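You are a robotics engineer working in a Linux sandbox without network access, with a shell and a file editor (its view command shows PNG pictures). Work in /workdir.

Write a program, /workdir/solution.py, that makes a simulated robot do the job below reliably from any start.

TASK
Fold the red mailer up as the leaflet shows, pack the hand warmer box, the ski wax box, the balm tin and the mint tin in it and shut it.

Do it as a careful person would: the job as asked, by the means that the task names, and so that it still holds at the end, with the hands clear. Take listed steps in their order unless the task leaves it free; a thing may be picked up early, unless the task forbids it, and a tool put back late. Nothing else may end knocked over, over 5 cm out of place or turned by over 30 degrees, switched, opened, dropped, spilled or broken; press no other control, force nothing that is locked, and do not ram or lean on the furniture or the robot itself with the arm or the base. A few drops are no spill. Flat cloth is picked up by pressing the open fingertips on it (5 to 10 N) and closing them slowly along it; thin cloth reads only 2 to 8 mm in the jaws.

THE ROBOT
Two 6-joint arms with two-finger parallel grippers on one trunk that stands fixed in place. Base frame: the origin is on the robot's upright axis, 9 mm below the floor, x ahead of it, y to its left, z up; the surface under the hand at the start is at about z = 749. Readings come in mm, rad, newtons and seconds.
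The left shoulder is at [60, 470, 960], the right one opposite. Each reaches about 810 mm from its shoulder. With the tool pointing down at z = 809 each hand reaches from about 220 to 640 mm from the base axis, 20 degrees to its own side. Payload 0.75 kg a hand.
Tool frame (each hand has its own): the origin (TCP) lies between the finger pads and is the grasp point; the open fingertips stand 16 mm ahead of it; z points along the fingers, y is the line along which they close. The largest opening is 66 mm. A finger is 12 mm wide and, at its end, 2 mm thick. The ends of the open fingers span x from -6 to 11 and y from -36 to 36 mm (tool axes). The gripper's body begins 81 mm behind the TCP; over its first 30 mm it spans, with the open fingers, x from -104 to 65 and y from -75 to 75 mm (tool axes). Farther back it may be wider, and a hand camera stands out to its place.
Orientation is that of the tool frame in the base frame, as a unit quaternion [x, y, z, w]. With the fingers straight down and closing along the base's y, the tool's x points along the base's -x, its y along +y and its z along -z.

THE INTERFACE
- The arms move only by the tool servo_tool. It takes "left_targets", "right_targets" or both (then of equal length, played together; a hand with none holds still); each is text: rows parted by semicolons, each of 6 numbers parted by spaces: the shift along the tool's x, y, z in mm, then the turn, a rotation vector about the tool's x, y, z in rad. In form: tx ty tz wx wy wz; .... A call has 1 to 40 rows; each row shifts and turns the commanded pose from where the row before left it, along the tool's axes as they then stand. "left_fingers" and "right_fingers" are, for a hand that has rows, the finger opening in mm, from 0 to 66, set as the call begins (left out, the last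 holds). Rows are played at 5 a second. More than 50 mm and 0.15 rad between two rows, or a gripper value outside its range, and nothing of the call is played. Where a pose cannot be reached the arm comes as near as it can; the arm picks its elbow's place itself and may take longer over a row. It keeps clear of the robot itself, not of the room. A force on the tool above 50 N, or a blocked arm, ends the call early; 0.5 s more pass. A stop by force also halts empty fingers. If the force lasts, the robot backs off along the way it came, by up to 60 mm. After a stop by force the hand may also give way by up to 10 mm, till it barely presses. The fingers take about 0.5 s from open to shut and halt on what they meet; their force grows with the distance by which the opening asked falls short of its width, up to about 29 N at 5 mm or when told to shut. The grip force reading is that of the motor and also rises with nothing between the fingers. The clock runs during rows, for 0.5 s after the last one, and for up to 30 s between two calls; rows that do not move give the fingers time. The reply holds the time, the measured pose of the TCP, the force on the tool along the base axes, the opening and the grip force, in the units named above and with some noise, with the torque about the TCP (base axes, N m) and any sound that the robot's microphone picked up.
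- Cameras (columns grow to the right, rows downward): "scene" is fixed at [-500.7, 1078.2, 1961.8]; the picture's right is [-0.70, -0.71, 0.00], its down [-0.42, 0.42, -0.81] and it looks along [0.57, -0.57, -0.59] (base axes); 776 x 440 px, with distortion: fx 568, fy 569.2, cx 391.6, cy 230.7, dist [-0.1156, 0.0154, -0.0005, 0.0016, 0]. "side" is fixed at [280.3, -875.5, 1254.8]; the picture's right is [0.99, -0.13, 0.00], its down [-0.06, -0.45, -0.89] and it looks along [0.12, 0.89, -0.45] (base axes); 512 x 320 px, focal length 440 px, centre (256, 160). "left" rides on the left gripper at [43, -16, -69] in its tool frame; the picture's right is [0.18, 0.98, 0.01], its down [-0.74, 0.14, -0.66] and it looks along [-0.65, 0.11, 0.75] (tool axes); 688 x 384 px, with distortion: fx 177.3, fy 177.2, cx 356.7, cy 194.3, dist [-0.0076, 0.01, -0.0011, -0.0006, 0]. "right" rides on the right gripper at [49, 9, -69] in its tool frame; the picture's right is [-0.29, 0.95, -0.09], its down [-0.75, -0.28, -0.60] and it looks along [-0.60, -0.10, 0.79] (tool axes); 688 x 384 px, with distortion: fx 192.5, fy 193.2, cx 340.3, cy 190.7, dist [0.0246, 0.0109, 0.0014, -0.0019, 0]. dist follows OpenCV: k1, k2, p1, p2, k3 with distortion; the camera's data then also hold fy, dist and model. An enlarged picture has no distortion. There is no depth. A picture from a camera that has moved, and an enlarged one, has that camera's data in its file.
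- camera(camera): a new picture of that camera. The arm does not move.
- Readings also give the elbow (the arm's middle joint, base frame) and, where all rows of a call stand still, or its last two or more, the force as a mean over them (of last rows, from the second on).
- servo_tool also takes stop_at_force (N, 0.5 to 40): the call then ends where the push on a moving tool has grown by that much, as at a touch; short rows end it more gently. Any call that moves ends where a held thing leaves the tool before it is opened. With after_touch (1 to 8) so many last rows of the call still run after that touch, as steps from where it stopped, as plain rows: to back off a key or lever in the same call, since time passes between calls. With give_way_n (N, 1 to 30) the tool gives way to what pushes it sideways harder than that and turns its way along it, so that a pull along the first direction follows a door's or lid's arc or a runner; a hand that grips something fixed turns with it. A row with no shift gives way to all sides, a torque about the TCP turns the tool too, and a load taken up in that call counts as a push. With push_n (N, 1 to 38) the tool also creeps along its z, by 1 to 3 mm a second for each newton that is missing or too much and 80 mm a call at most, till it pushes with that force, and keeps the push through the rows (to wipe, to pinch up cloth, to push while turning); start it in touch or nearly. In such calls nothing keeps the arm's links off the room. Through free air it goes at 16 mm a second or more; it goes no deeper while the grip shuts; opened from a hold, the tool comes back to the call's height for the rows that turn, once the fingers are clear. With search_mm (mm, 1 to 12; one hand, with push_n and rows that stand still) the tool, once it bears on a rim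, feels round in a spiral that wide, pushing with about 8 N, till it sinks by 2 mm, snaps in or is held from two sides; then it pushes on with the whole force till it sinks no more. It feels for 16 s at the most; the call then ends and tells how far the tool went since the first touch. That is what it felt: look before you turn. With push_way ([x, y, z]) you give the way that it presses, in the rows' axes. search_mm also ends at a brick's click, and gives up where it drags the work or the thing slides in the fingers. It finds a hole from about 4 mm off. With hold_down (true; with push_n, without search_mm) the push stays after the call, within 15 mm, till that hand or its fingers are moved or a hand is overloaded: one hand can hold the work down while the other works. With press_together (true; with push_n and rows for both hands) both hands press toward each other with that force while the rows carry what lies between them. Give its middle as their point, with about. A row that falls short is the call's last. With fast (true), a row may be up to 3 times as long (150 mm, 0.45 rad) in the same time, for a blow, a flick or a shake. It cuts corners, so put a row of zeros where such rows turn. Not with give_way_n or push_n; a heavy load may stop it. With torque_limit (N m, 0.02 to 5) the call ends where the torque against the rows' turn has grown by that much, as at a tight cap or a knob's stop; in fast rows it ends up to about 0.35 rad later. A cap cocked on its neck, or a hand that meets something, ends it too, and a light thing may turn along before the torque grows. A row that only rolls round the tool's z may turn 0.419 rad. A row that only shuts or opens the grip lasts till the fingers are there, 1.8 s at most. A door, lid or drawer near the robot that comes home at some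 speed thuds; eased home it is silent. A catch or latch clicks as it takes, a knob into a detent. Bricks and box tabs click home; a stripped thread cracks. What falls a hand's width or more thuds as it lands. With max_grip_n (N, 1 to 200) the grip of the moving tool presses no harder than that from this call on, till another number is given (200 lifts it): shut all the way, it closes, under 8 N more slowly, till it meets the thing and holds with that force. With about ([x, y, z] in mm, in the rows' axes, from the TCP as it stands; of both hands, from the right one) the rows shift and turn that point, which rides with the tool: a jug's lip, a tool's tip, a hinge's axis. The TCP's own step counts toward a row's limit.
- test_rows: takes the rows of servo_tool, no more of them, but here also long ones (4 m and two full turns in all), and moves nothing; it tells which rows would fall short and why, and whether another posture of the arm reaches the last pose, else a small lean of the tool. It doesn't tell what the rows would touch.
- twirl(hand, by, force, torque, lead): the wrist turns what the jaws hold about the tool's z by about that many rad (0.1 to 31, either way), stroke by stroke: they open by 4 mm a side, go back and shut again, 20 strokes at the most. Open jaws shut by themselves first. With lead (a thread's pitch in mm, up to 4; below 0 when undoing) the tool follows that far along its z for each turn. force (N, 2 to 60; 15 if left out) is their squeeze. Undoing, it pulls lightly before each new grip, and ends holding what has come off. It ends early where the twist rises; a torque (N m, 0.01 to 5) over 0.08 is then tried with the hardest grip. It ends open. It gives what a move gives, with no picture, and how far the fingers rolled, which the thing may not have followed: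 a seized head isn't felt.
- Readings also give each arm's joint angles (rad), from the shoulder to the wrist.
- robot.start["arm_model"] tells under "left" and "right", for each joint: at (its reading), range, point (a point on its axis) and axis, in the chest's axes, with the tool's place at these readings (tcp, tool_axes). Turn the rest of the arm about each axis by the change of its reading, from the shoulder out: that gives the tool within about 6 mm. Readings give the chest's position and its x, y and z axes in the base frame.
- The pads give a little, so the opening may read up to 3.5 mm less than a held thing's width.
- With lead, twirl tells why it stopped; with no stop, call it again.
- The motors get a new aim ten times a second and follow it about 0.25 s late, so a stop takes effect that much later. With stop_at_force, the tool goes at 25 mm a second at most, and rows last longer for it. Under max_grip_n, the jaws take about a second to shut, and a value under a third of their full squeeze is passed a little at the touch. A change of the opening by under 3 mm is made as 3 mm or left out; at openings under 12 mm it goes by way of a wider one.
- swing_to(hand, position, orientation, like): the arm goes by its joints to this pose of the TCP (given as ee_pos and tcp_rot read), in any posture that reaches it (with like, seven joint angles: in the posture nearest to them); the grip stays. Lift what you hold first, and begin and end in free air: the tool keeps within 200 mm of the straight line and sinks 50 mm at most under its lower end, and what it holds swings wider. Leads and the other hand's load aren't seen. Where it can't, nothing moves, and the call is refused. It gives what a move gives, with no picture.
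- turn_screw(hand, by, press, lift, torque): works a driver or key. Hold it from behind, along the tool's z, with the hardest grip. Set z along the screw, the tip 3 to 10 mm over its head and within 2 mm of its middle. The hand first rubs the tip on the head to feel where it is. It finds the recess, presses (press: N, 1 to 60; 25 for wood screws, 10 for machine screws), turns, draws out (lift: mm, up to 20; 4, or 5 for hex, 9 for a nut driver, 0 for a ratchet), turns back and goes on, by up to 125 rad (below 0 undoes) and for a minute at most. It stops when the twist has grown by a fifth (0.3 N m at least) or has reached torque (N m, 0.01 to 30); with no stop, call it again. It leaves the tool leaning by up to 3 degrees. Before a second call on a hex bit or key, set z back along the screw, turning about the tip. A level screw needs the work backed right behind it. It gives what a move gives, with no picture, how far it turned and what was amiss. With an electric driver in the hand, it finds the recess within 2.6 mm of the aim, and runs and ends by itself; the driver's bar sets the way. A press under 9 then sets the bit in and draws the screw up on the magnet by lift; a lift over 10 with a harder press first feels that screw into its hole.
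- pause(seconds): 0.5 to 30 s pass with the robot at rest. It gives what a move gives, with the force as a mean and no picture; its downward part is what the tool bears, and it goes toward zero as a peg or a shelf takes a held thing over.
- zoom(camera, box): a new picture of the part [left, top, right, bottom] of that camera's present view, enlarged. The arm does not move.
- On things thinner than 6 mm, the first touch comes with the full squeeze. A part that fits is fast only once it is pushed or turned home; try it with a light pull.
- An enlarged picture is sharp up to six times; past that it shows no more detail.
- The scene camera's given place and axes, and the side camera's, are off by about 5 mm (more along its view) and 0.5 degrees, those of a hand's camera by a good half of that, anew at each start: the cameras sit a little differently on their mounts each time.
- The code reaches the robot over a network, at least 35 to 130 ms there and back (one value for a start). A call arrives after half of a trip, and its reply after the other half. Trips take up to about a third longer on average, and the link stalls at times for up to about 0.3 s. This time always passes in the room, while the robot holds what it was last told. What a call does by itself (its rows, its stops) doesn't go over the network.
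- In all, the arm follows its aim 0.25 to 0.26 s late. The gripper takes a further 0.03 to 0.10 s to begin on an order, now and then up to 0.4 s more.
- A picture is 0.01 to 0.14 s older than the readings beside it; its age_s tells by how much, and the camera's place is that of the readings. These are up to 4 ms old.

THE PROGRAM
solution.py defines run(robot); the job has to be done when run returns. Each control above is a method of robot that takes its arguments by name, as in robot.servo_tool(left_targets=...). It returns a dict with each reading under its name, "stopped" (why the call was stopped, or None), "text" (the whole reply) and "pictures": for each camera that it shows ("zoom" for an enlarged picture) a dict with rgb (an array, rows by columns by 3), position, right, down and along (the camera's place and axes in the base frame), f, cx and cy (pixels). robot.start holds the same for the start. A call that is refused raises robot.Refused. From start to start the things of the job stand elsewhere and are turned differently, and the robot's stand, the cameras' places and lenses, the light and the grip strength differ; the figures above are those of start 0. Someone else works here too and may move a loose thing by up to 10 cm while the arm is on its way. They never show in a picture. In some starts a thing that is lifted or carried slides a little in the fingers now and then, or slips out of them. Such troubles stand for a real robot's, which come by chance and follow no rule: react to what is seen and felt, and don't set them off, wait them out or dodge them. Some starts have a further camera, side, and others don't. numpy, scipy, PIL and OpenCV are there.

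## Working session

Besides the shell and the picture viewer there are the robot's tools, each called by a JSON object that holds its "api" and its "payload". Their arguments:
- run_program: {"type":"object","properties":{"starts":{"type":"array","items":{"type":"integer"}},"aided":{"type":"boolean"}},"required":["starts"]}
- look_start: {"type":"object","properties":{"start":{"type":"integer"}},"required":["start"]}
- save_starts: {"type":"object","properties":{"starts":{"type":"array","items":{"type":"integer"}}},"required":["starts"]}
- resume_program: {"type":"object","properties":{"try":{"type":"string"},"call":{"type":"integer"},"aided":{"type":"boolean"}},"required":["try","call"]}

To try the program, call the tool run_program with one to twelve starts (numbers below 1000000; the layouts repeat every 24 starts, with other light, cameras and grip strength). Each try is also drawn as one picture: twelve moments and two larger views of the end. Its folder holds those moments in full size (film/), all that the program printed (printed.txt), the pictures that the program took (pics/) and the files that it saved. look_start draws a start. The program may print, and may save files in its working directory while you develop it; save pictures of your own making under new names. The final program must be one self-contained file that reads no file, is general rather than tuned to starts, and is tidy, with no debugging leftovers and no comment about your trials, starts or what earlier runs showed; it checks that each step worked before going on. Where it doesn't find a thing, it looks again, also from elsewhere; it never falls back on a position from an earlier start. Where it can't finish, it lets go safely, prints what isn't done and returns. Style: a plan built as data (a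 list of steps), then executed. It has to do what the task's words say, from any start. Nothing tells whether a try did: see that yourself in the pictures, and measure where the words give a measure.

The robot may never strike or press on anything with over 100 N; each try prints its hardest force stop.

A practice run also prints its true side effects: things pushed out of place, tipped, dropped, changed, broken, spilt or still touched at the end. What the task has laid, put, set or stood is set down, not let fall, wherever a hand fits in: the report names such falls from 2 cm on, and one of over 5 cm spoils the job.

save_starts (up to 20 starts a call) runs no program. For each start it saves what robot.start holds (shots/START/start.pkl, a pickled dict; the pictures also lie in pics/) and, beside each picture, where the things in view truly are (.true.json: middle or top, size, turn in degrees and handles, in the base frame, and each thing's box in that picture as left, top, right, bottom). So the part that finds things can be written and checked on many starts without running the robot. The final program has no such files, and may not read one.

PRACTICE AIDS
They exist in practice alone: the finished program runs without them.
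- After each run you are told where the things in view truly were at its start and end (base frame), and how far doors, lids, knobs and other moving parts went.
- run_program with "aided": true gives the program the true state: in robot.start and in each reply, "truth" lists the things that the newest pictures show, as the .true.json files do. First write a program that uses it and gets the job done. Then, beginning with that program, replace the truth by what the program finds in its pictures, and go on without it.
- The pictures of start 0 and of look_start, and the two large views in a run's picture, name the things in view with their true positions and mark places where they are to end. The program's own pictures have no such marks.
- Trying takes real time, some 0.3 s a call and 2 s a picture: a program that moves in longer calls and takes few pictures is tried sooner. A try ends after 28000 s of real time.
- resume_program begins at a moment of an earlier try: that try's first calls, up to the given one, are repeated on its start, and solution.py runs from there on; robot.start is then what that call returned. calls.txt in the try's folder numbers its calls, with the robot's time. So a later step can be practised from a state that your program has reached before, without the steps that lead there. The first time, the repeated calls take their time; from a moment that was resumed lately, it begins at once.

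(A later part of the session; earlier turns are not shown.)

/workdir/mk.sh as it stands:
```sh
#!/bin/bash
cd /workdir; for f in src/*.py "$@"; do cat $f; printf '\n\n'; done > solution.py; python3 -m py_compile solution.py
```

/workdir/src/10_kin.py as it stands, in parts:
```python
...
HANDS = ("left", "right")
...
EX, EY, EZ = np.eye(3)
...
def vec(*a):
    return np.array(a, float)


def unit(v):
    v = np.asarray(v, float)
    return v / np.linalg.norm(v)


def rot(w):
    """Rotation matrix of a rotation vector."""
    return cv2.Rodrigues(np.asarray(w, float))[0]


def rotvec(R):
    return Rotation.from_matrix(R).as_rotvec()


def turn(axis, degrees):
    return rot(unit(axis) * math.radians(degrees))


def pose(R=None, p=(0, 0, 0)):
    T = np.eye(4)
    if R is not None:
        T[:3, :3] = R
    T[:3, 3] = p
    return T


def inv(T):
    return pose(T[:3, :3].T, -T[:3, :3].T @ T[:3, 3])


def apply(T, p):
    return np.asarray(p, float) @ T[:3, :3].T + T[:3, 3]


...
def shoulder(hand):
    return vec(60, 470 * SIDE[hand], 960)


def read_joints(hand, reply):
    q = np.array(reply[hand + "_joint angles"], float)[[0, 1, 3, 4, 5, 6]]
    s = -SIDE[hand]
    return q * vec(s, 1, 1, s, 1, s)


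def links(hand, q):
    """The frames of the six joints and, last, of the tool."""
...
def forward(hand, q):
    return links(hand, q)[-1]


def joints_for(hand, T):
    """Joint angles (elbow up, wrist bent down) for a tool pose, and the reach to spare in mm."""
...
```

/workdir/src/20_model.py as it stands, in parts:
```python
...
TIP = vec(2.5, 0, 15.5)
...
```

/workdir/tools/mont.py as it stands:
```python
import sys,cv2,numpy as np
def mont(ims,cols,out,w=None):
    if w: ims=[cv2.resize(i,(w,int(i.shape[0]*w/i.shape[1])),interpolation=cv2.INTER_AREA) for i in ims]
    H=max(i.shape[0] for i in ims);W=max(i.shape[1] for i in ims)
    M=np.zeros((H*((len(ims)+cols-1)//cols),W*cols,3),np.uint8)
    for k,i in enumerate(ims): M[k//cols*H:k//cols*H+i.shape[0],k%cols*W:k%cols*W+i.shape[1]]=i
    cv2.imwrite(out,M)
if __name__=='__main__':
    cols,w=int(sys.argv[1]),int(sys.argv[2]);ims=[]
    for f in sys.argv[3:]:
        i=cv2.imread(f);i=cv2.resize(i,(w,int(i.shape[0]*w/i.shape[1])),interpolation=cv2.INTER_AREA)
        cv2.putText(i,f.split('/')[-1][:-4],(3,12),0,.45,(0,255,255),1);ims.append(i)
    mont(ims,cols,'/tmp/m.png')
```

```bash
cd /workdir
cat > src/30_arms.py <<'E'
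# ---------------------------------------------------------------- moving the arms

class Trouble(Exception):
    """A step did not work."""


class Arm:
    """One arm: its readings, its command, and the errors between readings and the true pose."""

    def __init__(self, hand, reply):
        self.hand = hand
        self.zero = np.zeros(6)      # true joint angles less the read ones
        self.shift = np.zeros(3)     # true place of the shoulder less the nominal one
        # Friction leaves a joint behind its command: reading less command after moving down / up in angle.
        self.trail = np.radians([[0.18, 1.85, 0.35, 0.2, 0.45, 0.2], [-0.12, -0.55, -0.45, -0.2, -0.1, -0.2]])
        self.read(reply)
        self.command = forward(hand, self.q)
        self.way = np.zeros(6)
        self.aim = self.q.copy()
        self.opening = self.width

    def read(self, reply):
        self.q = read_joints(self.hand, reply)
        self.width = reply[self.hand + "_gripper_width"]
        self.force = np.array(reply[self.hand + "_force"], float)

    def true_pose(self, q=None):
        return pose(p=self.shift) @ forward(self.hand, (self.q if q is None else q) + self.zero)

    def readings_for(self, T):
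        return joints_for(self.hand, pose(p=-self.shift) @ T)[0] - self.zero

    def rows(self, aims):
        """Servo rows that bring the readings along these joint angles, each joint led by its trail."""
        rows, at, order = [], self.q.copy(), joints_for(self.hand, self.command)[0]
        for aim in aims:
            moving = np.abs(aim - at) > 0.0012
            self.way[moving] = np.sign(aim - at)[moving]
            at[moving] = aim[moving]
            order[moving] = (aim - np.where(self.way > 0, self.trail[1], self.trail[0]))[moving]
            step = inv(self.command) @ forward(self.hand, order)
            row = np.r_[step[:3, 3], rotvec(step[:3, :3])]
            row = np.round(row / max(1, np.linalg.norm(row[:3]) / 49.5, np.linalg.norm(row[3:]) / 0.149), 5)
            self.command = self.command @ pose(rot(row[3:]), row[:3])
            rows.append(" ".join("%.5f" % x for x in row))
        self.aim = aims[-1]
        return ";".join(rows)
E
cat > exp/lib0.py <<'E'
import pickle
from PIL import Image
np.set_printoptions(precision=1,suppress=True,linewidth=200)
NAMES={'front wall':'front','back wall':'back','lid':'lid','tuck flap':'tuck'}
for a,b in (('left','-'),('right','+')):
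    for c,d in (('outer wall','outer'),('wall top','top'),('inner wall','inner'),('front ear','front ear'),('back ear','back ear'),('lid wing','wing')): NAMES[a+' '+c]=d+b
CAL={14:{'left':([-0.87,0.12,-0.31,1.06,-0.9,-.39],[-.27,1.4,-.18,.24]),'right':([.28,.08,-.18,-.37,-.37,-.84],[-.26,-.77,-.83,-.63])}}
class X:
    def __init__(s,robot):
        s.r=robot;s.arms={h:Arm(h,robot.start) for h in HANDS};s.f={};s.log=open('log.txt','w',buffering=1);s.truth(robot.start)
        for h in HANDS:
            dq,b=CAL[14][h];a=s.arms[h];a.zero=np.radians(dq);a.zero[0]+=np.radians(b[3])
            a.shift=np.array(b[:3])+(turn(EZ,b[3])-np.eye(3))@(shoulder(h)-vec(357,6,733))
    def truth(s,r):
        s.t=r.get('time_s',0);s.fresh=set()
        for t in r['truth']:
            if t['name']=='red mailer': s.M=pose(turn(EZ,t['yaw']),(*t['centre'][:2],733.6));s.m=(t['centre'],t['yaw'],t['tilt'])
            elif 'now' in t: s.f[NAMES[t['name'][11:]]]=t['now'];s.fresh.add(NAMES[t['name'][11:]])
    def say(s,*a): print(*a,file=s.log)
    def play(s,paths,**kw):
        n=max(len(p) for p in paths.values())
        for i in range(0,n,38):
            a={h+'_targets':s.arms[h].rows((list(p)+[p[-1]]*n)[:n][i:i+38])+';0 0 0 0 0 0' for h,p in paths.items()}
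            r=s.r.servo_tool(**a,**kw)
            for h in HANDS: s.arms[h].read(r)
            s.truth(r)
            if r['stopped']: s.say('STOP',r['stopped'])
            ex=[l for l in r['text'].split('\n') if not l.startswith(('left_','right_','time_s','chest','left joints','right joints'))]
            if ex: s.say('TEXT',ex)
    def go(s,h,T,step=25,settle=0,tag=None,w=None,**kw):
        a=s.arms[h];Ts=T if isinstance(T,list) else [T];qs=[];qa=a.aim
        for T in Ts:
            A=a.true_pose(qa);qb=a.readings_for(T)
            if joints_for(h,T)[1]<3: s.say('REACH',joints_for(h,T)[1])
            n=max(1,int(np.ceil(max(np.linalg.norm(T[:3,3]-A[:3,3])/step,np.abs(qb-qa)[3:].sum()/0.13+np.abs(qb-qa)[:3].sum()/0.25))))
            for i in range(n):
                u=(i+1)/n;Q=a.true_pose(qa+(qb-qa)*u);Q[:3,3]+=apply(A,TIP)*(1-u)+apply(T,TIP)*u-apply(Q,TIP);qs.append(a.readings_for(Q))
            qa=qb
        if w is not None: kw[h+'_fingers']=w
        s.play({h:qs},**kw)
        for k in range(settle):
            e=a.q-a.aim
            if np.linalg.norm(apply(a.true_pose(),TIP)-apply(T,TIP))<1: break
            for j in range(6): a.trail[int(a.way[j]>0),j]+=e[j]*.5
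            s.play({h:[a.aim]})
        if tag is not None: s.show(h,tag)
    def show(s,h,tag):
        a=s.arms[h];p=apply(inv(s.M0)@a.true_pose(),TIP);d=apply(inv(s.M0)@a.true_pose(a.aim),TIP)
        s.say(tag,h[0],int(s.t),p,'e',p-d,'F',a.force.round(0),'M',(inv(s.M0)@s.M)[:2,3].round(0),s.m[1:],' '.join('%s%s=%.0f'%(k,'' if k in s.fresh else '?',v) for k,v in s.f.items() if abs(v)>=1))
    def tool(s,h,p,z=(0,0,-1),x=(0,-1,0),pt=TIP):
        z=unit(z);y=unit(np.cross(z,x));R=np.c_[np.cross(y,z),y,z]
        return s.M0@pose(R,np.array(p,float)-R@pt)
    def snap(s,name,p=(0,0,40),r=170,cams=('scene',)):
        for cam in cams:
            c=s.r.start['pictures'][cam];d=apply(s.M0,p)-c['position'];z=d@c['along'];u=d@c['right']/z*c['f']+c['cx'];v=d@c['down']/z*c['f']+c['cy'];k=r/z*c['f']
            Image.fromarray(s.r.zoom(camera=cam,box=[max(0,int(u-k)),max(0,int(v-k*.6)),int(u+k),int(v+k*.6)])['pictures']['zoom']['rgb']).save(f's_{name}_{cam}.png')
E
cat > exp/e3.py <<'E'
def run(robot):
    s=X(robot);s.M0=s.M.copy();L,R=HANDS
    s.go(R,s.tool(R,(150,-50,150),x=(1,0,0)),w=0,tag='r0')
    zl=(.4,0,-1)
    s.go(L,s.tool(L,(-60,20,30),zl),w=0,settle=2,tag='above')
    for z in (12,8,5,3,1,-2,-6): s.go(L,s.tool(L,(-60,20,z),zl),tag='dn')
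    T=lambda y,z: s.tool(R,(60,y,z),x=(1,0,0))
    s.go(R,T(-118,25),settle=2,tag='above')
    for z in (6,2,0,-2): s.go(R,T(-118,z),tag='dn')
    for y in (-114,-111,-108,-105): s.go(R,T(y,-1),tag='in')
    s.snap('a',cams=('scene','side'))
    def arc(a,r=54): return T(-51.5-r*math.cos(math.radians(a)),r*math.sin(math.radians(a)))
    for a in (3,7,12,20,30): s.go(R,arc(a),tag='arc%d'%a,step=4)
    s.snap('b')
    for y,z in ((-90,27),(-80,32),(-70,40),(-62,48),(-56,50)): s.go(R,T(y,z),tag='push',step=4)
    s.snap('c')
    for y,z in ((-56,50),(-40,46),(-25,36),(-10,20)):
        s.go(R,T(y,z),tag='push',step=6)
        s.go(R,[T(y-15,z+15),T(-125,70)],tag='rel',step=10)
        s.truth(robot.pause(seconds=5));s.show(R,'5s')
        s.truth(robot.pause(seconds=25));s.show(R,'30s')
        s.go(R,[T(-125,15),T(-100,15),T(-70,40),T(-56,50)],step=8)
E
./mk.sh exp/lib0.py exp/e3.py
```

```text
(no output)
```

{"api": "run_program", "payload": {"starts": [14], "aided": true}}

```text
start 14: the program ran to its end; ended at 207 s after 56 calls; force stops 0; side effects: post box is still touched; picture: runs/009_start14/film.png
truly, at the start (base frame, mm): red mailer middle [357.0, 6.0, 735.0], turned -93.0 degrees; hand warmer box middle [453.0, -316.0, 741.0], turned -24.0 degrees; red mailer inside top [361.0, 6.0, 736.0], turned -93.0 degrees; ski wax box middle [340.0, -300.0, 742.0], turned 87.0 degrees; balm tin middle [326.0, 293.0, 742.0], turned -116.0 degrees; mint tin middle [445.0, 304.0, 742.0], turned -64.0 degrees; red mailer left wall top middle [364.0, 161.0, 735.0], turned to -0.0 degrees (shut 90.0, open 0.0); red mailer left outer wall middle [363.0, 128.0, 735.0], turned to -0.0 degrees (shut 90.0, open 0.0); red mailer left inner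 wall middle [366.0, 192.0, 735.0], turned to -0.0 degrees (shut 90.0, open 0.0); red mailer left back ear middle [441.0, 115.0, 735.0], turned to 0.0 degrees (shut 90.0, open 0.0); red mailer left front ear middle [283.0, 122.0, 735.0], turned to -0.0 degrees (shut 90.0, open 0.0); red mailer left lid wing middle [521.0, 102.0, 735.0], turned to 0.0 degrees (shut 90.0, open 0.0); red mailer back wall middle [438.0, 2.0, 735.0], turned to -0.0 degrees (shut 90.0, open 0.0); red mailer front wall middle [277.0, 10.0, 735.0], turned to 0.0 degrees (shut 90.0, open 0.0); red mailer lid middle [516.0, -1.0, 735.0], turned to -0.0 degrees (shut 90.0, open 0.0); red mailer right front ear middle [273.0, -103.0, 735.0], turned to -0.0 degrees (shut 90.0, open 0.0)
truly, at the end (base frame, mm): red mailer middle [362.0, 1.0, 735.0], turned -92.0 degrees; hand warmer box middle [453.0, -316.0, 741.0], turned -24.0 degrees; red mailer inside top [366.0, 1.0, 736.0], turned -92.0 degrees; ski wax box middle [340.0, -300.0, 742.0], turned 87.0 degrees; balm tin middle [326.0, 293.0, 742.0], turned -116.0 degrees; mint tin middle [445.0, 304.0, 742.0], turned -64.0 degrees; red mailer left outer wall middle [367.0, 124.0, 735.0], turned to 0.0 degrees (shut 90.0, open 0.0); red mailer left back ear middle [446.0, 110.0, 735.0], turned to 0.0 degrees (shut 90.0, open 0.0); red mailer left wall top middle [368.0, 156.0, 735.0], turned to -0.0 degrees (shut 90.0, open 0.0); red mailer back wall middle [443.0, -2.0, 735.0], turned to 0.0 degrees (shut 90.0, open 0.0); red mailer right front ear middle [279.0, -108.0, 735.0], turned to -0.0 degrees (shut 90.0, open 0.0); red mailer front wall middle [282.0, 4.0, 735.0], turned to 0.0 degrees (shut 90.0, open 0.0); red mailer left front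 ear middle [288.0, 117.0, 735.0], turned to 0.0 degrees (shut 90.0, open 0.0); red mailer right outer wall middle [357.0, -121.0, 735.0], turned to -0.0 degrees (shut 90.0, open 0.0); red mailer left inner wall middle [369.0, 187.0, 735.0], turned to 0.0 degrees (shut 90.0, open 0.0); red mailer right wall top middle [356.0, -153.0, 735.0], turned to 0.0 degrees (shut 90.0, open 0.0)
truly, parts that move: red mailer left wall top turns from 90 (shut) to 0 (open) degrees: -0 at the start, -0 to -0 on the way, -0 at the end; red mailer left outer wall turns from 90 (shut) to 0 (open) degrees: -0 at the start, -0 to -0 on the way, 0 at the end; red mailer left inner wall turns from 90 (shut) to 0 (open) degrees: -0 at the start, -0 to -0 on the way, 0 at the end; red mailer left back ear turns from 90 (shut) to 0 (open) degrees: 0 at the start, 0 to 0 on the way, 0 at the end; red mailer left front ear turns from 90 (shut) to 0 (open) degrees: -0 at the start, -0 to -0 on the way, 0 at the end; red mailer left lid wing turns from 90 (shut) to 0 (open) degrees: 0 at the start, 0 to 0 on the way, 0 at the end; red mailer back wall turns from 90 (shut) to 0 (open) degrees: -0 at the start, -0 to -0 on the way, 0 at the end; red mailer front wall turns from 90 (shut) to 0 (open) degrees: 0 at the start, 0 to 0 on the way, 0 at the end
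```

```bash
cd /workdir; cat > l.sh <<'E'
cd /workdir; d=$(ls -d runs/* | tail -1); ln -sfn $d last; echo $d
E
chmod +x l.sh; ./l.sh; cat last/log.txt; python3 tools/mont.py 2 600 last/s_*.png
```

```text
runs/009_start14
r0 r 4 [149.5 -50.3 151.2] e [-0.5 -0.3  1.2] F [0. 2. 4.] M [0. 0.] (-93.0, 0) 
above l 10 [-60.4  19.6  29.2] e [-0.4 -0.4 -0.8] F [-2.  3.  2.] M [0. 0.] (-93.0, 0) 
dn l 11 [-59.9  20.3  12.9] e [0.1 0.3 0.9] F [-4.  3.  3.] M [0. 0.] (-93.0, 0) 
dn l 12 [-61.1  20.3   6.4] e [-1.1  0.3 -1.6] F [-4.  3.  2.] M [0. 0.] (-93.0, 0) 
dn l 13 [-60.9  19.6   5.1] e [-0.9 -0.4  0.1] F [-0. -1.  3.] M [0. 0.] (-93.0, 0) 
dn l 14 [-61.4  19.1   2.6] e [-1.4 -0.9 -0.4] F [-2.  3.  4.] M [0. 0.] (-93.0, 0) 
dn l 15 [-59.2  22.2   2.4] e [0.8 2.2 1.4] F [-4.  3.  3.] M [3. 3.] (-92.0, 0) 
dn l 16 [-58.3  24.1   2.6] e [1.7 4.1 4.6] F [ 2. -0.  8.] M [4. 5.] (-92.0, 0) 
dn l 17 [-57.4  24.2   2.9] e [2.6 4.2 8.9] F [-1.  0. 10.] M [4. 5.] (-92.0, 0) 
above r 22 [  59. -116.   29.] e [-1.  2.  4.] F [ 4.  8. -4.] M [4. 5.] (-92.0, 0) 
dn r 23 [  62.3 -116.3   11.6] e [2.3 1.7 5.6] F [0. 2. 2.] M [4. 5.] (-92.0, 0) 
TEXT ["right hand out of reach, approached as far as the arm can: row 1 (row 1: the arm would meet the robot's body; short by 5.0 mm and 0.017 rad)"]
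dn r 23 [  61.9 -116.2   11.6] e [1.9 1.8 9.6] F [1. 2. 2.] M [4. 5.] (-92.0, 0) 
dn r 24 [  61.9 -116.2   11.6] e [ 1.9  1.8 11.6] F [0. 2. 3.] M [4. 5.] (-92.0, 0) 
dn r 25 [  61.9 -116.2   11.6] e [ 1.9  1.8 13.6] F [1. 2. 2.] M [4. 5.] (-92.0, 0) 
in r 26 [  64.  -111.9   11.6] e [ 4.   2.1 12.6] F [-2. -3.  5.] M [4. 5.] (-92.0, 0) 
in r 27 [  64.  -111.9   11.6] e [ 4.  -0.9 12.6] F [-4. -8.  6.] M [5. 5.] (-92.0, 0) 
in r 28 [  63.5 -109.8   11.6] e [ 3.5 -1.8 12.6] F [-6. -6.  6.] M [5. 5.] (-92.0, 0) 
in r 29 [  62.9 -108.1   11.3] e [ 2.9 -3.1 12.3] F [-6. -7.  5.] M [5. 5.] (-92.0, 0) 
arc3 r 31 [  65.3 -105.2   11.6] e [5.3 0.3 8.7] F [-3. -6.  2.] M [5. 5.] (-92.0, 0) 
arc7 r 32 [  67.4 -105.2   11.6] e [ 7.4 -0.1  5. ] F [-3. -6.  1.] M [5. 5.] (-92.0, 0) 
arc12 r 33 [  64.  -103.8   23.5] e [ 4.   0.5 12.3] F [ 0.  1. -4.] M [5. 5.] (-92.0, 0) 
arc20 r 34 [  63.3 -103.2   30.7] e [ 3.3 -0.9 12.2] F [-1. -1. -4.] M [5. 5.] (-92.0, 0) 
arc30 r 36 [ 64.1 -97.7  38.8] e [ 4.1  0.6 11.8] F [ 1.  0. -4.] M [5. 5.] (-92.0, 0) 
push r 38 [ 65.4 -89.7  36. ] e [5.4 0.3 9. ] F [-4. -7.  1.] M [5. 5.] (-92.0, 0) 
push r 39 [ 66.4 -80.   39.2] e [6.4 0.  7.2] F [-3. -7.  0.] M [5. 5.] (-92.0, 0) 
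push r 40 [ 64.2 -69.5  51.7] e [ 4.2  0.5 11.7] F [-0. -1. -4.] M [5. 5.] (-92.0, 0) 
push r 42 [ 65.9 -61.7  59.9] e [ 5.9  0.3 11.9] F [-2. -1. -5.] M [5. 5.] (-92.0, 0) 
push r 43 [ 67.  -56.4  59.8] e [ 7.  -0.4  9.8] F [-5. -8.  1.] M [5. 5.] (-92.0, 0) 
push r 44 [ 65.8 -55.8  59. ] e [5.8 0.2 9. ] F [-4. -8.  0.] M [5. 5.] (-92.0, 0) 
rel r 47 [  61.9 -122.9   82.1] e [ 1.9  2.1 12.1] F [ 4.  8. -2.] M [5. 5.] (-92.0, 0) 
5s r 53 [  61.9 -122.9   82.1] e [ 1.9  2.1 12.1] F [ 4.  8. -2.] M [5. 5.] (-92.0, 0) 
30s r 78 [  61.9 -122.9   82.1] e [ 1.9  2.1 12.1] F [ 4.  8. -2.] M [5. 5.] (-92.0, 0) 
push r 84 [ 67.2 -40.6  54. ] e [ 7.2 -0.6  8. ] F [-5. -8.  2.] M [5. 5.] (-92.0, 0) 
rel r 87 [  63.4 -125.5   82.8] e [ 3.4 -0.5 12.8] F [ 3.  9. -2.] M [5. 5.] (-92.0, 0) 
5s r 93 [  63.4 -125.5   82.8] e [ 3.4 -0.5 12.8] F [ 3.  9. -2.] M [5. 5.] (-92.0, 0) 
30s r 119 [  63.4 -125.5   82.8] e [ 3.4 -0.5 12.8] F [ 3.  9. -2.] M [5. 5.] (-92.0, 0) 
push r 125 [ 67.3 -26.1  45.9] e [ 7.3 -1.1  9.9] F [-6. -8.  2.] M [5. 5.] (-92.0, 0) 
rel r 128 [  65.1 -123.1   84. ] e [ 5.1  1.9 14. ] F [ 4.  9. -2.] M [5. 5.] (-92.0, 0) 
5s r 134 [  65.1 -123.1   84. ] e [ 5.1  1.9 14. ] F [ 4.  9. -2.] M [5. 5.] (-92.0, 0) 
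30s r 160 [  65.1 -123.1   84. ] e [ 5.1  1.9 14. ] F [ 4.  9. -2.] M [5. 5.] (-92.0, 0) 
push r 167 [ 66.7 -11.1  28.9] e [ 6.7 -1.1  8.9] F [-5. -6.  2.] M [5. 5.] (-92.0, 0) 
rel r 171 [  62.2 -123.5   84.5] e [ 2.2  1.5 14.5] F [ 3.  8. -3.] M [5. 5.] (-92.0, 0) 
5s r 176 [  62.2 -123.5   84.5] e [ 2.2  1.5 14.5] F [ 3.  8. -3.] M [5. 5.] (-92.0, 0) 
30s r 202 [  62.2 -123.5   84.5] e [ 2.2  1.5 14.5] F [ 3.  8. -3.] M [5. 5.] (-92.0, 0) 
```

View /tmp/m.png

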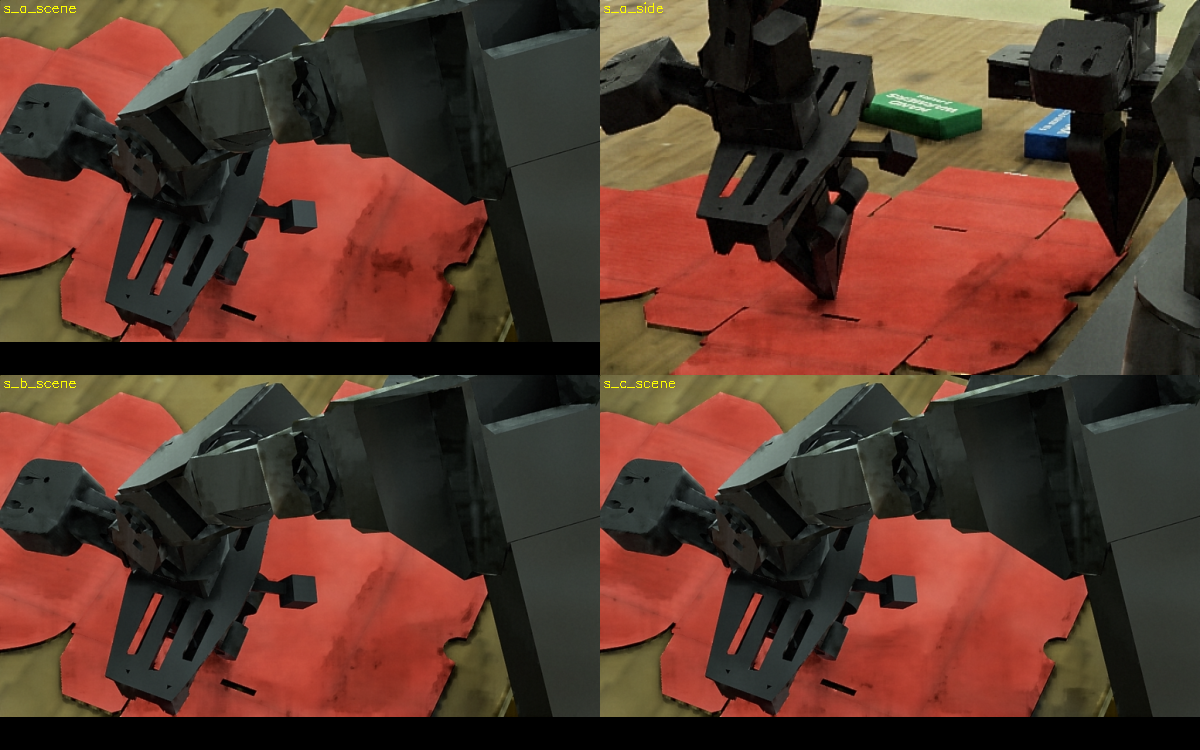

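```bash
cd /workdir
python3 - <<'E'
s=open('src/30_arms.py').read()
s=s.replace('''class Arm:
''','''STIFFNESS = vec(55, 240, 280, 80, 120, 15) * 1e3     # of the joints, N mm / rad


class Arm:
''')
s=s.replace('''    def rows(self, aims):
        """Servo rows that bring the readings along these joint angles, each joint led by its trail."""
        rows, at, order = [], self.q.copy(), joints_for(self.hand, self.command)[0]
''','''    def give(self, q, push):
        """How far each joint gives when the fingertips push with this force."""
        frames = links(self.hand, q + self.zero)
        tip = apply(frames[-1], TIP)
        return np.array([T[:3, k] @ np.cross(tip - T[:3, 3], push)
                         for T, k in zip(frames, (2, 1, 1, 2, 1, 2))]) / STIFFNESS

    def rows(self, aims, push=(0, 0, 0)):
        """Servo rows that bring the readings along these joint angles, each joint led by its trail."""
        rows, at, order = [], self.q.copy(), joints_for(self.hand, self.command)[0] - self.lean
''')
s=s.replace('''            step = inv(self.command) @ forward(self.hand, order)
''','''            self.lean = self.give(aim, push)
            step = inv(self.command) @ forward(self.hand, order + self.lean)
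''')
s=s.replace('''        self.aim = self.q.copy()
''','''        self.aim = self.q.copy()
        self.lean = np.zeros(6)
''')
open('src/30_arms.py','w').write(s)
s=open('exp/lib0.py').read()
s=s.replace("def play(s,paths,**kw):","""def sync(s,h,T=None):
        a=s.arms[h];T=a.command if T is None else T
        r=s.r.swing_to(hand=h,position=T[:3,3].tolist(),orientation=Rotation.from_matrix(T[:3,:3]).as_quat().tolist());a.command=T;q=a.q.copy();a.read(r)
        s.say('sync',h,r['time_s']-s.t,np.degrees(a.q-q))
    def play(s,paths,push=(0,0,0),**kw):""").replace("[i:i+38])+","[i:i+38],s.M0[:3,:3]@push)+")
s=s.replace("if ex: s.say('TEXT',ex)","""if ex: s.say('TEXT',ex)
            s.last=r
            for h in paths:
                s.data.append((h,joints_for(h,s.arms[h].command)[0],s.arms[h].q,s.arms[h].way.copy(),r[h+'_force'],r[h+'_ft_torque']))
                if h+' hand out of reach' in r['text']: s.sync(h)""").replace("s.f={};","s.f={};s.data=[];")
open('exp/lib0.py','w').write(s)
E
cat > exp/e3.py <<'E'
def run(robot):
    s=X(robot);s.M0=s.M.copy();L,R=HANDS
    s.sync(L);s.sync(R)
    T=lambda z:s.tool(R,(190,110,z),(0,.3,-1))
    s.go(R,T(30),w=66);s.go(R,s.tool(R,(190,110,0),(0,.3,-1)),step=8)
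    for F in ((0,0,-10),(0,0,-25),(7,0,-25),(-7,0,-25),(0,7,-25),(0,-7,-25),(0,0,-25)): s.go(R,T(0),push=F,tag=str(F))
    for a in (8,-8,0): s.go(R,s.tool(R,(190,110,0),turn(EZ,a)@(0,.3,-1),turn(EZ,a)@(0,-1,0)),push=F)
    s.go(R,T(60));n=len(s.data)
    zl=(0,.5,-1)
    s.go(L,s.tool(L,(-60,0,30),zl),w=66)
    s.go(L,s.tool(L,(-60,0,3),zl),step=8,tag='dn')
    s.go(L,s.tool(L,(-60,0,3),zl),push=(0,0,-5),tag='press')
    for y in (15,30,45): s.go(L,s.tool(L,(-60,y,3),zl),push=(0,0,-5),step=5,tag='drag')
    s.go(L,s.tool(L,(-60,45,3),zl),push=(0,0,-20),tag='hold')
    s.M0=s.M.copy()
    T=lambda y,z: s.tool(R,(70,y,z),(-.2,0,-1),x=(1,0,0))
    s.go(R,T(-118,25),w=0,settle=2,tag='above')
    s.go(R,T(-118,1),step=8,tag='dn')
    for y in (-114,-110): s.go(R,T(y,1),push=(0,0,-2),tag='in')
    s.snap('a',cams=('side',))
    def arc(a,r=59): return T(-51.5-r*math.cos(math.radians(a)),1+r*math.sin(math.radians(a)))
    for a in (0,4,8,14,20,30): s.go(R,arc(a),push=(0,3 if a<15 else 1.5,0),tag='arc%d'%a,step=4)
    s.snap('b',cams=('side',))
    for y,z in ((-90,27),(-80,32),(-70,40),(-62,48)): s.go(R,T(y,z),tag='push',step=4)
    s.snap('c',cams=('side',))
    for y,z in ((-56,50),(-40,46),(-25,36),(-10,20)):
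        s.go(R,T(y,z),tag='push',step=6)
        s.go(R,[T(y-15,z+15),T(-125,70)],tag='rel',step=10)
        s.truth(robot.pause(seconds=20));s.show(R,'20s')
        s.go(R,[T(-125,15),T(-100,15),T(-70,40),T(-56,50)],step=8)
    pickle.dump((n,s.data),open('d.pkl','wb'))
E
./mk.sh exp/lib0.py exp/e3.py
```

```text
(no output)
```

{"api": "run_program", "payload": {"starts": [14], "aided": true}}

```text
start 14: the program ran to its end; ended at 179 s after 57 calls; force stops 1, the hardest at 63 N; side effects: post box is still touched; picture: runs/010_start14/film.png
truly, at the start (base frame, mm): red mailer middle [357.0, 6.0, 735.0], turned -93.0 degrees; hand warmer box middle [453.0, -316.0, 741.0], turned -24.0 degrees; red mailer inside top [361.0, 6.0, 736.0], turned -93.0 degrees; ski wax box middle [340.0, -300.0, 742.0], turned 87.0 degrees; balm tin middle [326.0, 293.0, 742.0], turned -116.0 degrees; mint tin middle [445.0, 304.0, 742.0], turned -64.0 degrees; red mailer left wall top middle [364.0, 161.0, 735.0], turned to -0.0 degrees (shut 90.0, open 0.0); red mailer left outer wall middle [363.0, 128.0, 735.0], turned to -0.0 degrees (shut 90.0, open 0.0); red mailer left inner wall middle [366.0, 192.0, 735.0], turned to -0.0 degrees (shut 90.0, open 0.0); red mailer left back ear middle [441.0, 115.0, 735.0], turned to 0.0 degrees (shut 90.0, open 0.0); red mailer left front ear middle [283.0, 122.0, 735.0], turned to -0.0 degrees (shut 90.0, open 0.0); red mailer left lid wing middle [521.0, 102.0, 735.0], turned to 0.0 degrees (shut 90.0, open 0.0); red mailer back wall middle [438.0, 2.0, 735.0], turned to -0.0 degrees (shut 90.0, open 0.0); red mailer front wall middle [277.0, 10.0, 735.0], turned to 0.0 degrees (shut 90.0, open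 0.0); red mailer lid middle [516.0, -1.0, 735.0], turned to -0.0 degrees (shut 90.0, open 0.0); red mailer right front ear middle [273.0, -103.0, 735.0], turned to -0.0 degrees (shut 90.0, open 0.0)
truly, at the end (base frame, mm): red mailer middle [406.0, 29.0, 735.0], turned -92.0 degrees; hand warmer box middle [453.0, -316.0, 741.0], turned -24.0 degrees; red mailer inside top [410.0, 28.0, 736.0], turned -92.0 degrees; ski wax box middle [340.0, -300.0, 742.0], turned 87.0 degrees; balm tin middle [326.0, 293.0, 742.0], turned -116.0 degrees; mint tin middle [445.0, 304.0, 742.0], turned -64.0 degrees; red mailer left outer wall middle [410.0, 151.0, 735.0], turned to 0.0 degrees (shut 90.0, open 0.0); red mailer front wall middle [326.0, 31.0, 735.0], turned to 0.0 degrees (shut 90.0, open 0.0); red mailer back wall middle [486.0, 26.0, 735.0], turned to 0.0 degrees (shut 90.0, open 0.0); red mailer left back ear middle [489.0, 138.0, 735.0], turned to 0.0 degrees (shut 90.0, open 0.0); red mailer left front ear middle [331.0, 144.0, 735.0], turned to 0.0 degrees (shut 90.0, open 0.0); red mailer left wall top middle [411.0, 183.0, 735.0], turned to -0.0 degrees (shut 90.0, open 0.0); red mailer right front ear middle [323.0, -81.0, 735.0], turned to 0.0 degrees (shut 90.0, open 0.0); red mailer right outer wall middle [402.0, -94.0, 735.0], turned to 0.1 degrees (shut 90.0, open 0.0); red mailer left inner wall middle [412.0, 215.0, 735.0], turned to -0.0 degrees (shut 90.0, open 0.0); red mailer right wall top middle [400.0, -126.0, 735.0], turned to -0.0 degrees (shut 90.0, open 0.0)
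truly, parts that move: red mailer left wall top turns from 90 (shut) to 0 (open) degrees: -0 at the start, -0 to -0 on the way, -0 at the end; red mailer left outer wall turns from 90 (shut) to 0 (open) degrees: -0 at the start, -0 to -0 on the way, 0 at the end; red mailer left inner wall turns from 90 (shut) to 0 (open) degrees: -0 at the start, -0 to -0 on the way, -0 at the end; red mailer left back ear turns from 90 (shut) to 0 (open) degrees: 0 at the start, 0 to 0 on the way, 0 at the end; red mailer left front ear turns from 90 (shut) to 0 (open) degrees: -0 at the start, -0 to -0 on the way, 0 at the end; red mailer left lid wing turns from 90 (shut) to 0 (open) degrees: 0 at the start, 0 to 0 on the way, 0 at the end; red mailer back wall turns from 90 (shut) to 0 (open) degrees: -0 at the start, -0 to -0 on the way, 0 at the end; red mailer front wall turns from 90 (shut) to 0 (open) degrees: 0 at the start, 0 to 0 on the way, 0 at the end
```

```bash
cd /workdir; ./l.sh; cat last/log.txt; python3 tools/mont.py 3 500 last/s_*.png
```

```text
runs/010_start14
sync left 0.8 [0.  0.2 0.  0.  0.1 0. ]
sync right 1.6 [ 0.   0.3  0.  -0.1  0.   0. ]
(0, 0, -10) r 8 [192.  107.9   1.9] e [ 2.  -2.1  1.9] F [-17. -14.  30.] M [0. 0.] (-93.0, 0) 
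(0, 0, -25) r 9 [191.7 107.9   1.8] e [ 1.7 -2.1  1.8] F [-11.  -9.  48.] M [0. 0.] (-93.0, 0) 
STOP stopped in row 2 (right hand): the force on the tool passed its limit at 63 N (the readings are from after the stop); the commanded pose is now the measured one
TEXT ['stops so far: 1, the hardest at 63 N', 'stopped in row 2 (right hand): the force on the tool passed its limit at 63 N (the readings are from after the stop); the commanded pose is now the measured one']
(7, 0, -25) r 10 [192.2 108.1   2. ] e [ 2.2 -1.9  2. ] F [-4. -4.  7.] M [0. 0.] (-93.0, 0) 
TEXT ['stops so far: 1, the hardest at 63 N']
(-7, 0, -25) r 11 [153.3  82.6   4.1] e [-36.7 -27.4   4.1] F [-2. -2. -1.] M [-18.  -5.] (-93.0, 0) 
TEXT ['stops so far: 1, the hardest at 63 N']
(0, 7, -25) r 12 [182.  107.8   4.1] e [-8.  -2.2  4.1] F [ 2.  2. -1.] M [-18.  -5.] (-93.0, 0) 
TEXT ['stops so far: 1, the hardest at 63 N']
(0, -7, -25) r 13 [160.9  84.2   3.1] e [-29.1 -25.8   3.1] F [2. 1. 0.] M [-18.  -5.] (-93.0, 0) 
TEXT ['stops so far: 1, the hardest at 63 N']
(0, 0, -25) r 14 [171.4  95.    3.1] e [-18.6 -15.    3.1] F [-4. -2. -0.] M [-18.  -5.] (-93.0, 0) 
TEXT ['stops so far: 1, the hardest at 63 N']
TEXT ['stops so far: 1, the hardest at 63 N']
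TEXT ['stops so far: 1, the hardest at 63 N']
TEXT ['stops so far: 1, the hardest at 63 N']
TEXT ['stops so far: 1, the hardest at 63 N']
TEXT ['stops so far: 1, the hardest at 63 N']
dn l 27 [-57.8   2.8   5.6] e [2.2 2.8 2.6] F [-3.  5.  7.] M [-16.  -3.] (-93.0, 0) 
TEXT ['stops so far: 1, the hardest at 63 N']
press l 28 [-57.8   2.6   5.5] e [2.2 2.6 2.5] F [ 3. -2. 10.] M [-16.  -3.] (-93.0, 0) 
TEXT ['stops so far: 1, the hardest at 63 N']
drag l 29 [-58.2  14.6   5.6] e [ 1.8 -0.4  2.6] F [-6.  5. 11.] M [-16.   8.] (-93.0, 0) 
TEXT ['stops so far: 1, the hardest at 63 N']
drag l 31 [-57.8  30.2   5.9] e [2.2 0.2 2.9] F [-6.  5. 11.] M [-16.  24.] (-93.0, 0) 
TEXT ['stops so far: 1, the hardest at 63 N']
drag l 32 [-58.1  43.    5.5] e [ 1.9 -2.   2.5] F [-6.  5. 11.] M [-16.  37.] (-93.0, 0) 
TEXT ['stops so far: 1, the hardest at 63 N']
hold l 33 [-57.9  42.8   5.1] e [ 2.1 -2.2  2.1] F [-1. -1. 22.] M [-16.  37.] (-93.0, 0) 
TEXT ['stops so far: 1, the hardest at 63 N']
TEXT ['stops so far: 1, the hardest at 63 N']
TEXT ['stops so far: 1, the hardest at 63 N']
above r 40 [  61.7 -125.9   33.9] e [-8.3 -7.9  8.9] F [0. 1. 2.] M [0. 0.] (-93.0, 0) 
TEXT ['stops so far: 1, the hardest at 63 N']
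dn r 41 [  60.7 -122.9    9.1] e [-9.3 -4.9  8.1] F [0. 0. 4.] M [0. 0.] (-93.0, 0) 
TEXT ['stops so far: 1, the hardest at 63 N']
in r 42 [  61.8 -121.     7.8] e [-8.2 -7.   6.8] F [-5. -6.  1.] M [0. 0.] (-93.0, 0) 
TEXT ['stops so far: 1, the hardest at 63 N']
in r 43 [  62.8 -117.1    7.4] e [-7.2 -7.1  6.4] F [-4. -6.  2.] M [0. 0.] (-93.0, 0) 
TEXT ['stops so far: 1, the hardest at 63 N']
arc0 r 44 [  65.2 -112.6    7.6] e [-4.8 -2.1  6.6] F [-5.  1.  1.] M [0. 0.] (-93.0, 0) 
TEXT ['the left wrist leant on something, up to 7 N', 'stops so far: 1, the hardest at 63 N']
arc4 r 46 [  56.2 -102.9   39.6] e [-13.8   7.5  34.5] F [ 0. -2. -3.] M [-2.  3.] (-93.0, 0) 
TEXT ['stops so far: 1, the hardest at 63 N']
arc8 r 47 [  53.2 -100.8   45.8] e [-16.8   9.1  36.6] F [ 2.  5. -4.] M [-2.  3.] (-93.0, 0) 
TEXT ['stops so far: 1, the hardest at 63 N']
arc14 r 48 [  55.2 -101.1   50.3] e [-14.8   7.6  35.1] F [ 0.  0. -4.] M [-2.  3.] (-93.0, 0) 
TEXT ['stops so far: 1, the hardest at 63 N']
arc20 r 49 [ 56.9 -96.9  56.3] e [-13.1  10.1  35.1] F [ 1.  3. -4.] M [-2.  3.] (-93.0, 0) 
TEXT ['stops so far: 1, the hardest at 63 N']
arc30 r 51 [ 58.3 -95.8  70.3] e [-11.7   6.8  39.8] F [-0. -0. -4.] M [-2.  3.] (-93.0, 0) 
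TEXT ['the left forearm leant on something, up to 10 N', 'stops so far: 1, the hardest at 63 N']
push r 53 [ 58.4 -98.8  42.3] e [-11.6  -8.8  15.3] F [ -9. -14.   6.] M [-4.  5.] (-93.0, 0) 
TEXT ['the left forearm leant on something, up to 10 N', 'stops so far: 1, the hardest at 63 N']
push r 54 [ 59.6 -89.   41.7] e [-10.4  -9.    9.7] F [-4. -6.  2.] M [-4.  5.] (-93.0, 0) 
TEXT ['stops so far: 1, the hardest at 63 N']
push r 56 [ 55.6 -69.6  78.4] e [-14.4   0.4  38.4] F [ 0.  1. -3.] M [-4.  5.] (-93.0, 0) 
TEXT ['stops so far: 1, the hardest at 63 N']
push r 57 [ 51.7 -70.4  89.3] e [-18.3  -8.4  41.3] F [-1. -1. -4.] M [-4.  5.] (-93.0, 0) 
TEXT ['stops so far: 1, the hardest at 63 N']
push r 59 [ 64.2 -61.7  60.6] e [-5.8 -5.7 10.6] F [-5. -7. -0.] M [-4.  5.] (-93.0, 0) 
TEXT ['stops so far: 1, the hardest at 63 N']
rel r 61 [  57.1 -125.8  107.6] e [-12.9  -0.8  37.6] F [ 4.  7. -2.] M [-4.  5.] (-93.0, 0) 
20s r 82 [  57.1 -125.8  107.6] e [-12.9  -0.8  37.6] F [ 4.  7. -2.] M [-4.  5.] (-93.0, 0) 
TEXT ['the left forearm leant on something, up to 4 N', 'stops so far: 1, the hardest at 63 N']
TEXT ['stops so far: 1, the hardest at 63 N']
push r 88 [ 57.1 -50.3  57.6] e [-12.9 -10.3  11.6] F [-5. -7.  2.] M [-4.  5.] (-93.0, 0) 
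TEXT ['stops so far: 1, the hardest at 63 N']
rel r 91 [  55.9 -124.9  108.1] e [-14.1   0.1  38.1] F [ 4.  8. -2.] M [-4.  5.] (-93.0, 0) 
20s r 111 [  55.9 -124.9  108.1] e [-14.1   0.1  38.1] F [ 4.  8. -2.] M [-4.  5.] (-93.0, 0) 
TEXT ['stops so far: 1, the hardest at 63 N']
TEXT ['stops so far: 1, the hardest at 63 N']
push r 118 [ 56.9 -35.8  50. ] e [-13.1 -10.8  14. ] F [-5. -8.  2.] M [-4.  5.] (-93.0, 0) 
TEXT ['stops so far: 1, the hardest at 63 N']
rel r 121 [  57.  -126.1  107.5] e [-13.   -1.1  37.5] F [ 4.  8. -2.] M [-4.  5.] (-93.0, 0) 
20s r 142 [  57.  -126.1  107.5] e [-13.   -1.1  37.5] F [ 4.  8. -2.] M [-4.  5.] (-93.0, 0) 
TEXT ['the left forearm leant on something, up to 4 N', 'stops so far: 1, the hardest at 63 N']
TEXT ['the left wrist leant on something, up to 23 N', 'stops so far: 1, the hardest at 63 N']
push r 149 [ 48.8 -24.5  45.2] e [-21.2 -14.5  25.2] F [-14. -17.  12.] M [-10.  11.] (-92.0, 0) 
TEXT ['the left wrist leant on something, up to 24 N', 'stops so far: 1, the hardest at 63 N']
rel r 153 [  57.3 -124.8  108.5] e [-12.7   0.2  38.5] F [ 4.  7. -2.] M [-10.  11.] (-92.0, 0) 
20s r 174 [  57.3 -124.8  108.5] e [-12.7   0.2  38.5] F [ 4.  7. -2.] M [-10.  11.] (-92.0, 0) 
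TEXT ['stops so far: 1, the hardest at 63 N']
```

View /tmp/m.png

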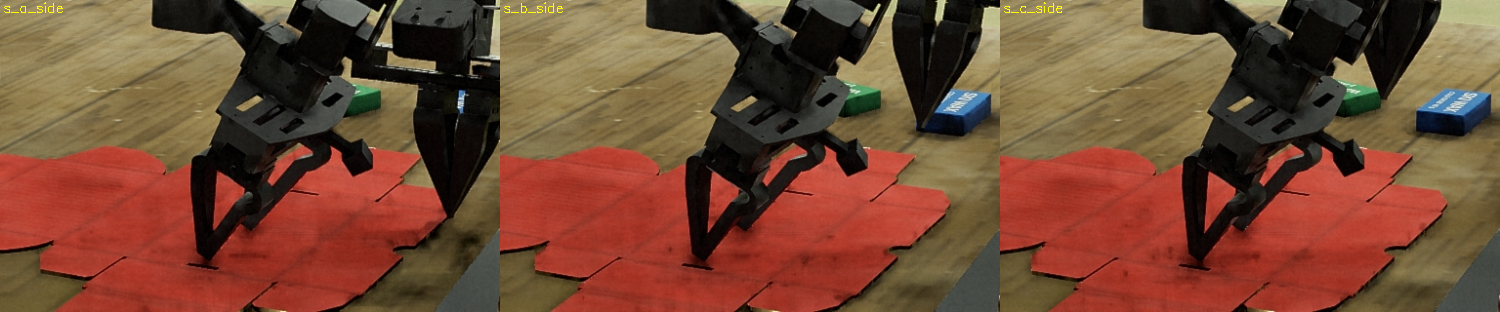

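```bash
cd /workdir
cat > /tmp/f4.py <<'E'
import sys
sys.path.insert(0,'/workdir')
from solution import *
n,data=pickle.load(open('last/d.pkl','rb'))
for h,c,q,way,F,N in data[:4]+data[n:n+7]:
    L=links(h,q);tau=np.array([L[j][:3,k]@(N+np.cross(L[6][:3,3]-L[j][:3,3],F)/1000) for j,k in enumerate((2,1,1,2,1,2))])
    print(h[0],' '.join('%5.2f'%x for x in np.degrees(q-c)),way.astype(int),tau,N)
E
python3 /tmp/f4.py; for g in osmesa egl; do MUJOCO_GL=$g python3 -c "
import mujoco,time
m=mujoco.MjModel.from_xml_string('<mujoco><worldbody><light pos=\"0 0 1\"/><geom size=\".1\"/></worldbody></mujoco>');d=mujoco.MjData(m);r=mujoco.Renderer(m,400,600);mujoco.mj_forward(m,d);r.update_scene(d);r.render();t=time.time();print(r.render().mean(),time.time()-t)" 2>&1 | tail -1; done
```

```text
r  0.20  0.57  0.25  0.48  0.77 -0.20 [-1  1 -1 -1 -1 -1] [-0.1 -0.1  2.1  0.2  1.4  0.1] [-0.08, 0.14, -0.08]
r  0.20 -0.99  0.67  0.53  1.07 -1.46 [-1  1 -1 -1 -1  1] [ 0.2 -6.3  2.7  0.2  3.  -0.3] [0.35, 0.41, 0.39]
r  0.20 -2.16  0.15  0.22  0.92 -1.35 [-1  1 -1 -1 -1  1] [-0.2 -9.9  1.4  0.1  2.8 -0.3] [0.84, 0.32, 0.54]
r  0.20 -3.90 -0.57 -0.08  0.52 -0.78 [-1  1 -1 -1 -1  1] [  0.2 -20.4  -6.5  -0.4   0.5  -0.3] [1.21, 0.56, 0.63]
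l  0.16 -0.06 -0.82 -0.14  0.82  0.41 [-1  1  1  1 -1 -1] [ 0.4 -0.6 -0.3  0.1  0.2 -0. ] [0.17, 0.05, 0.1]
l  0.16 -0.59  0.02  0.59  0.46 -0.25 [-1  1 -1  1 -1 -1] [ 0.6 -2.   0.7  0.1  1.3  0. ] [0.32, -0.02, 0.15]
l  0.16 -1.18 -1.04  1.14  0.46 -0.36 [-1  1  1 -1 -1  1] [ 0.5 -5.6 -3.8  1.  -0.2  0.1] [0.26, -0.05, 0.06]
l -0.32 -1.43  0.10  0.63 -0.07 -0.00 [ 1  1 -1 -1  1  1] [-0.7 -4.3 -0.2  0.   0.9  0. ] [-0.01, 0.0, -0.02]
l -0.27 -1.46  0.07  0.67 -0.21 -0.08 [ 1  1 -1 -1  1  1] [-0.7 -4.1 -0.2  0.   0.9  0. ] [-0.01, 0.02, -0.03]
l -0.52 -1.58  0.44  1.01 -0.24 -0.54 [ 1  1 -1 -1  1  1] [-0.6 -4.   0.   0.   1.   0. ] [-0.05, -0.03, -0.07]
l -0.52 -3.36 -0.63  1.28 -0.10 -0.25 [ 1  1 -1 -1  1  1] [ -0.6 -11.5  -5.8   1.1  -0.   -0. ] [0.32, 0.02, 0.18]
AttributeError: 'NoneType' object has no attribute 'glGetError'
AttributeError: 'NoneType' object has no attribute 'eglQueryString'
```

```bash
cd /workdir; python3 - <<'E'
s=open('exp/lib0.py').read()
s=s.replace("if r['stopped']: s.say('STOP',r['stopped'])","""if r['stopped']:
                for h in paths: s.arms[h].command=forward(h,s.arms[h].q);s.arms[h].lean*=0""").replace("'left joints','right joints'","'left joints','right joints','stops so'")
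open('exp/lib0.py','w').write(s)
E
cat > exp/e3.py <<'E'
def run(robot):
    s=X(robot);s.M0=s.M.copy();L,R=HANDS
    s.sync(L);s.sync(R)
    s.go(R,s.tool(R,(170,-50,150),x=(1,0,0)),w=0)
    zl=(.3,.3,-1)
    s.go(L,s.tool(L,(-60,0,30),zl),w=0)
    s.go(L,s.tool(L,(-60,0,4),zl),step=8)
    s.go(L,s.tool(L,(-60,0,4),zl),push=(0,0,-5))
    s.go(L,s.tool(L,(-30,45,4),zl),push=(0,0,-5),step=5,tag='drag')
    s.go(L,s.tool(L,(-30,45,30),zl))
    s.M0=s.M.copy()
    s.go(L,s.tool(L,(-120,0,30),zl))
    s.go(L,s.tool(L,(-120,0,4),(0,.3,-1)),w=66,step=8)
    s.go(L,s.tool(L,(-120,0,4),(0,.3,-1)),push=(0,0,-22),tag='hold')
    s.M0=s.M.copy()
    T=lambda y,z: s.tool(R,(30,y,z),(-.45,0,-1),x=(1,0,0),pt=TIP+(6,0,0))
    s.go(R,T(-118,25),w=0,settle=2,tag='above')
    s.go(R,T(-118,1),step=8,tag='dn')
    for y in (-114,-110): s.go(R,T(y,0),push=(0,0,-2),tag='in')
    s.snap('a',cams=('side',))
    def arc(a,r=59): return T(-51.5-r*math.cos(math.radians(a)),r*math.sin(math.radians(a)))
    for a in (0,4,8,14,20,30): s.go(R,arc(a),push=(0,2.5 if a<15 else 1.5,0),tag='arc%d'%a,step=4)
    s.snap('b',cams=('side',))
    for y,z in ((-90,27),(-80,32),(-70,40),(-62,48)): s.go(R,T(y,z),tag='push',step=4)
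    s.snap('c',cams=('side',))
    if s.f['front']<5: return
    for y,z in ((-56,50),(-40,46),(-25,36),(-10,20)):
        s.go(R,T(y,z),tag='push',step=6)
        s.go(R,[T(y-15,z+15),T(-125,70)],tag='rel',step=10)
        s.truth(robot.pause(seconds=20));s.show(R,'20s')
        s.go(R,[T(-125,10),T(-100,10),T(-70,40),T(-56,50)],step=8)
E
./mk.sh exp/lib0.py exp/e3.py
```

```text
(no output)
```

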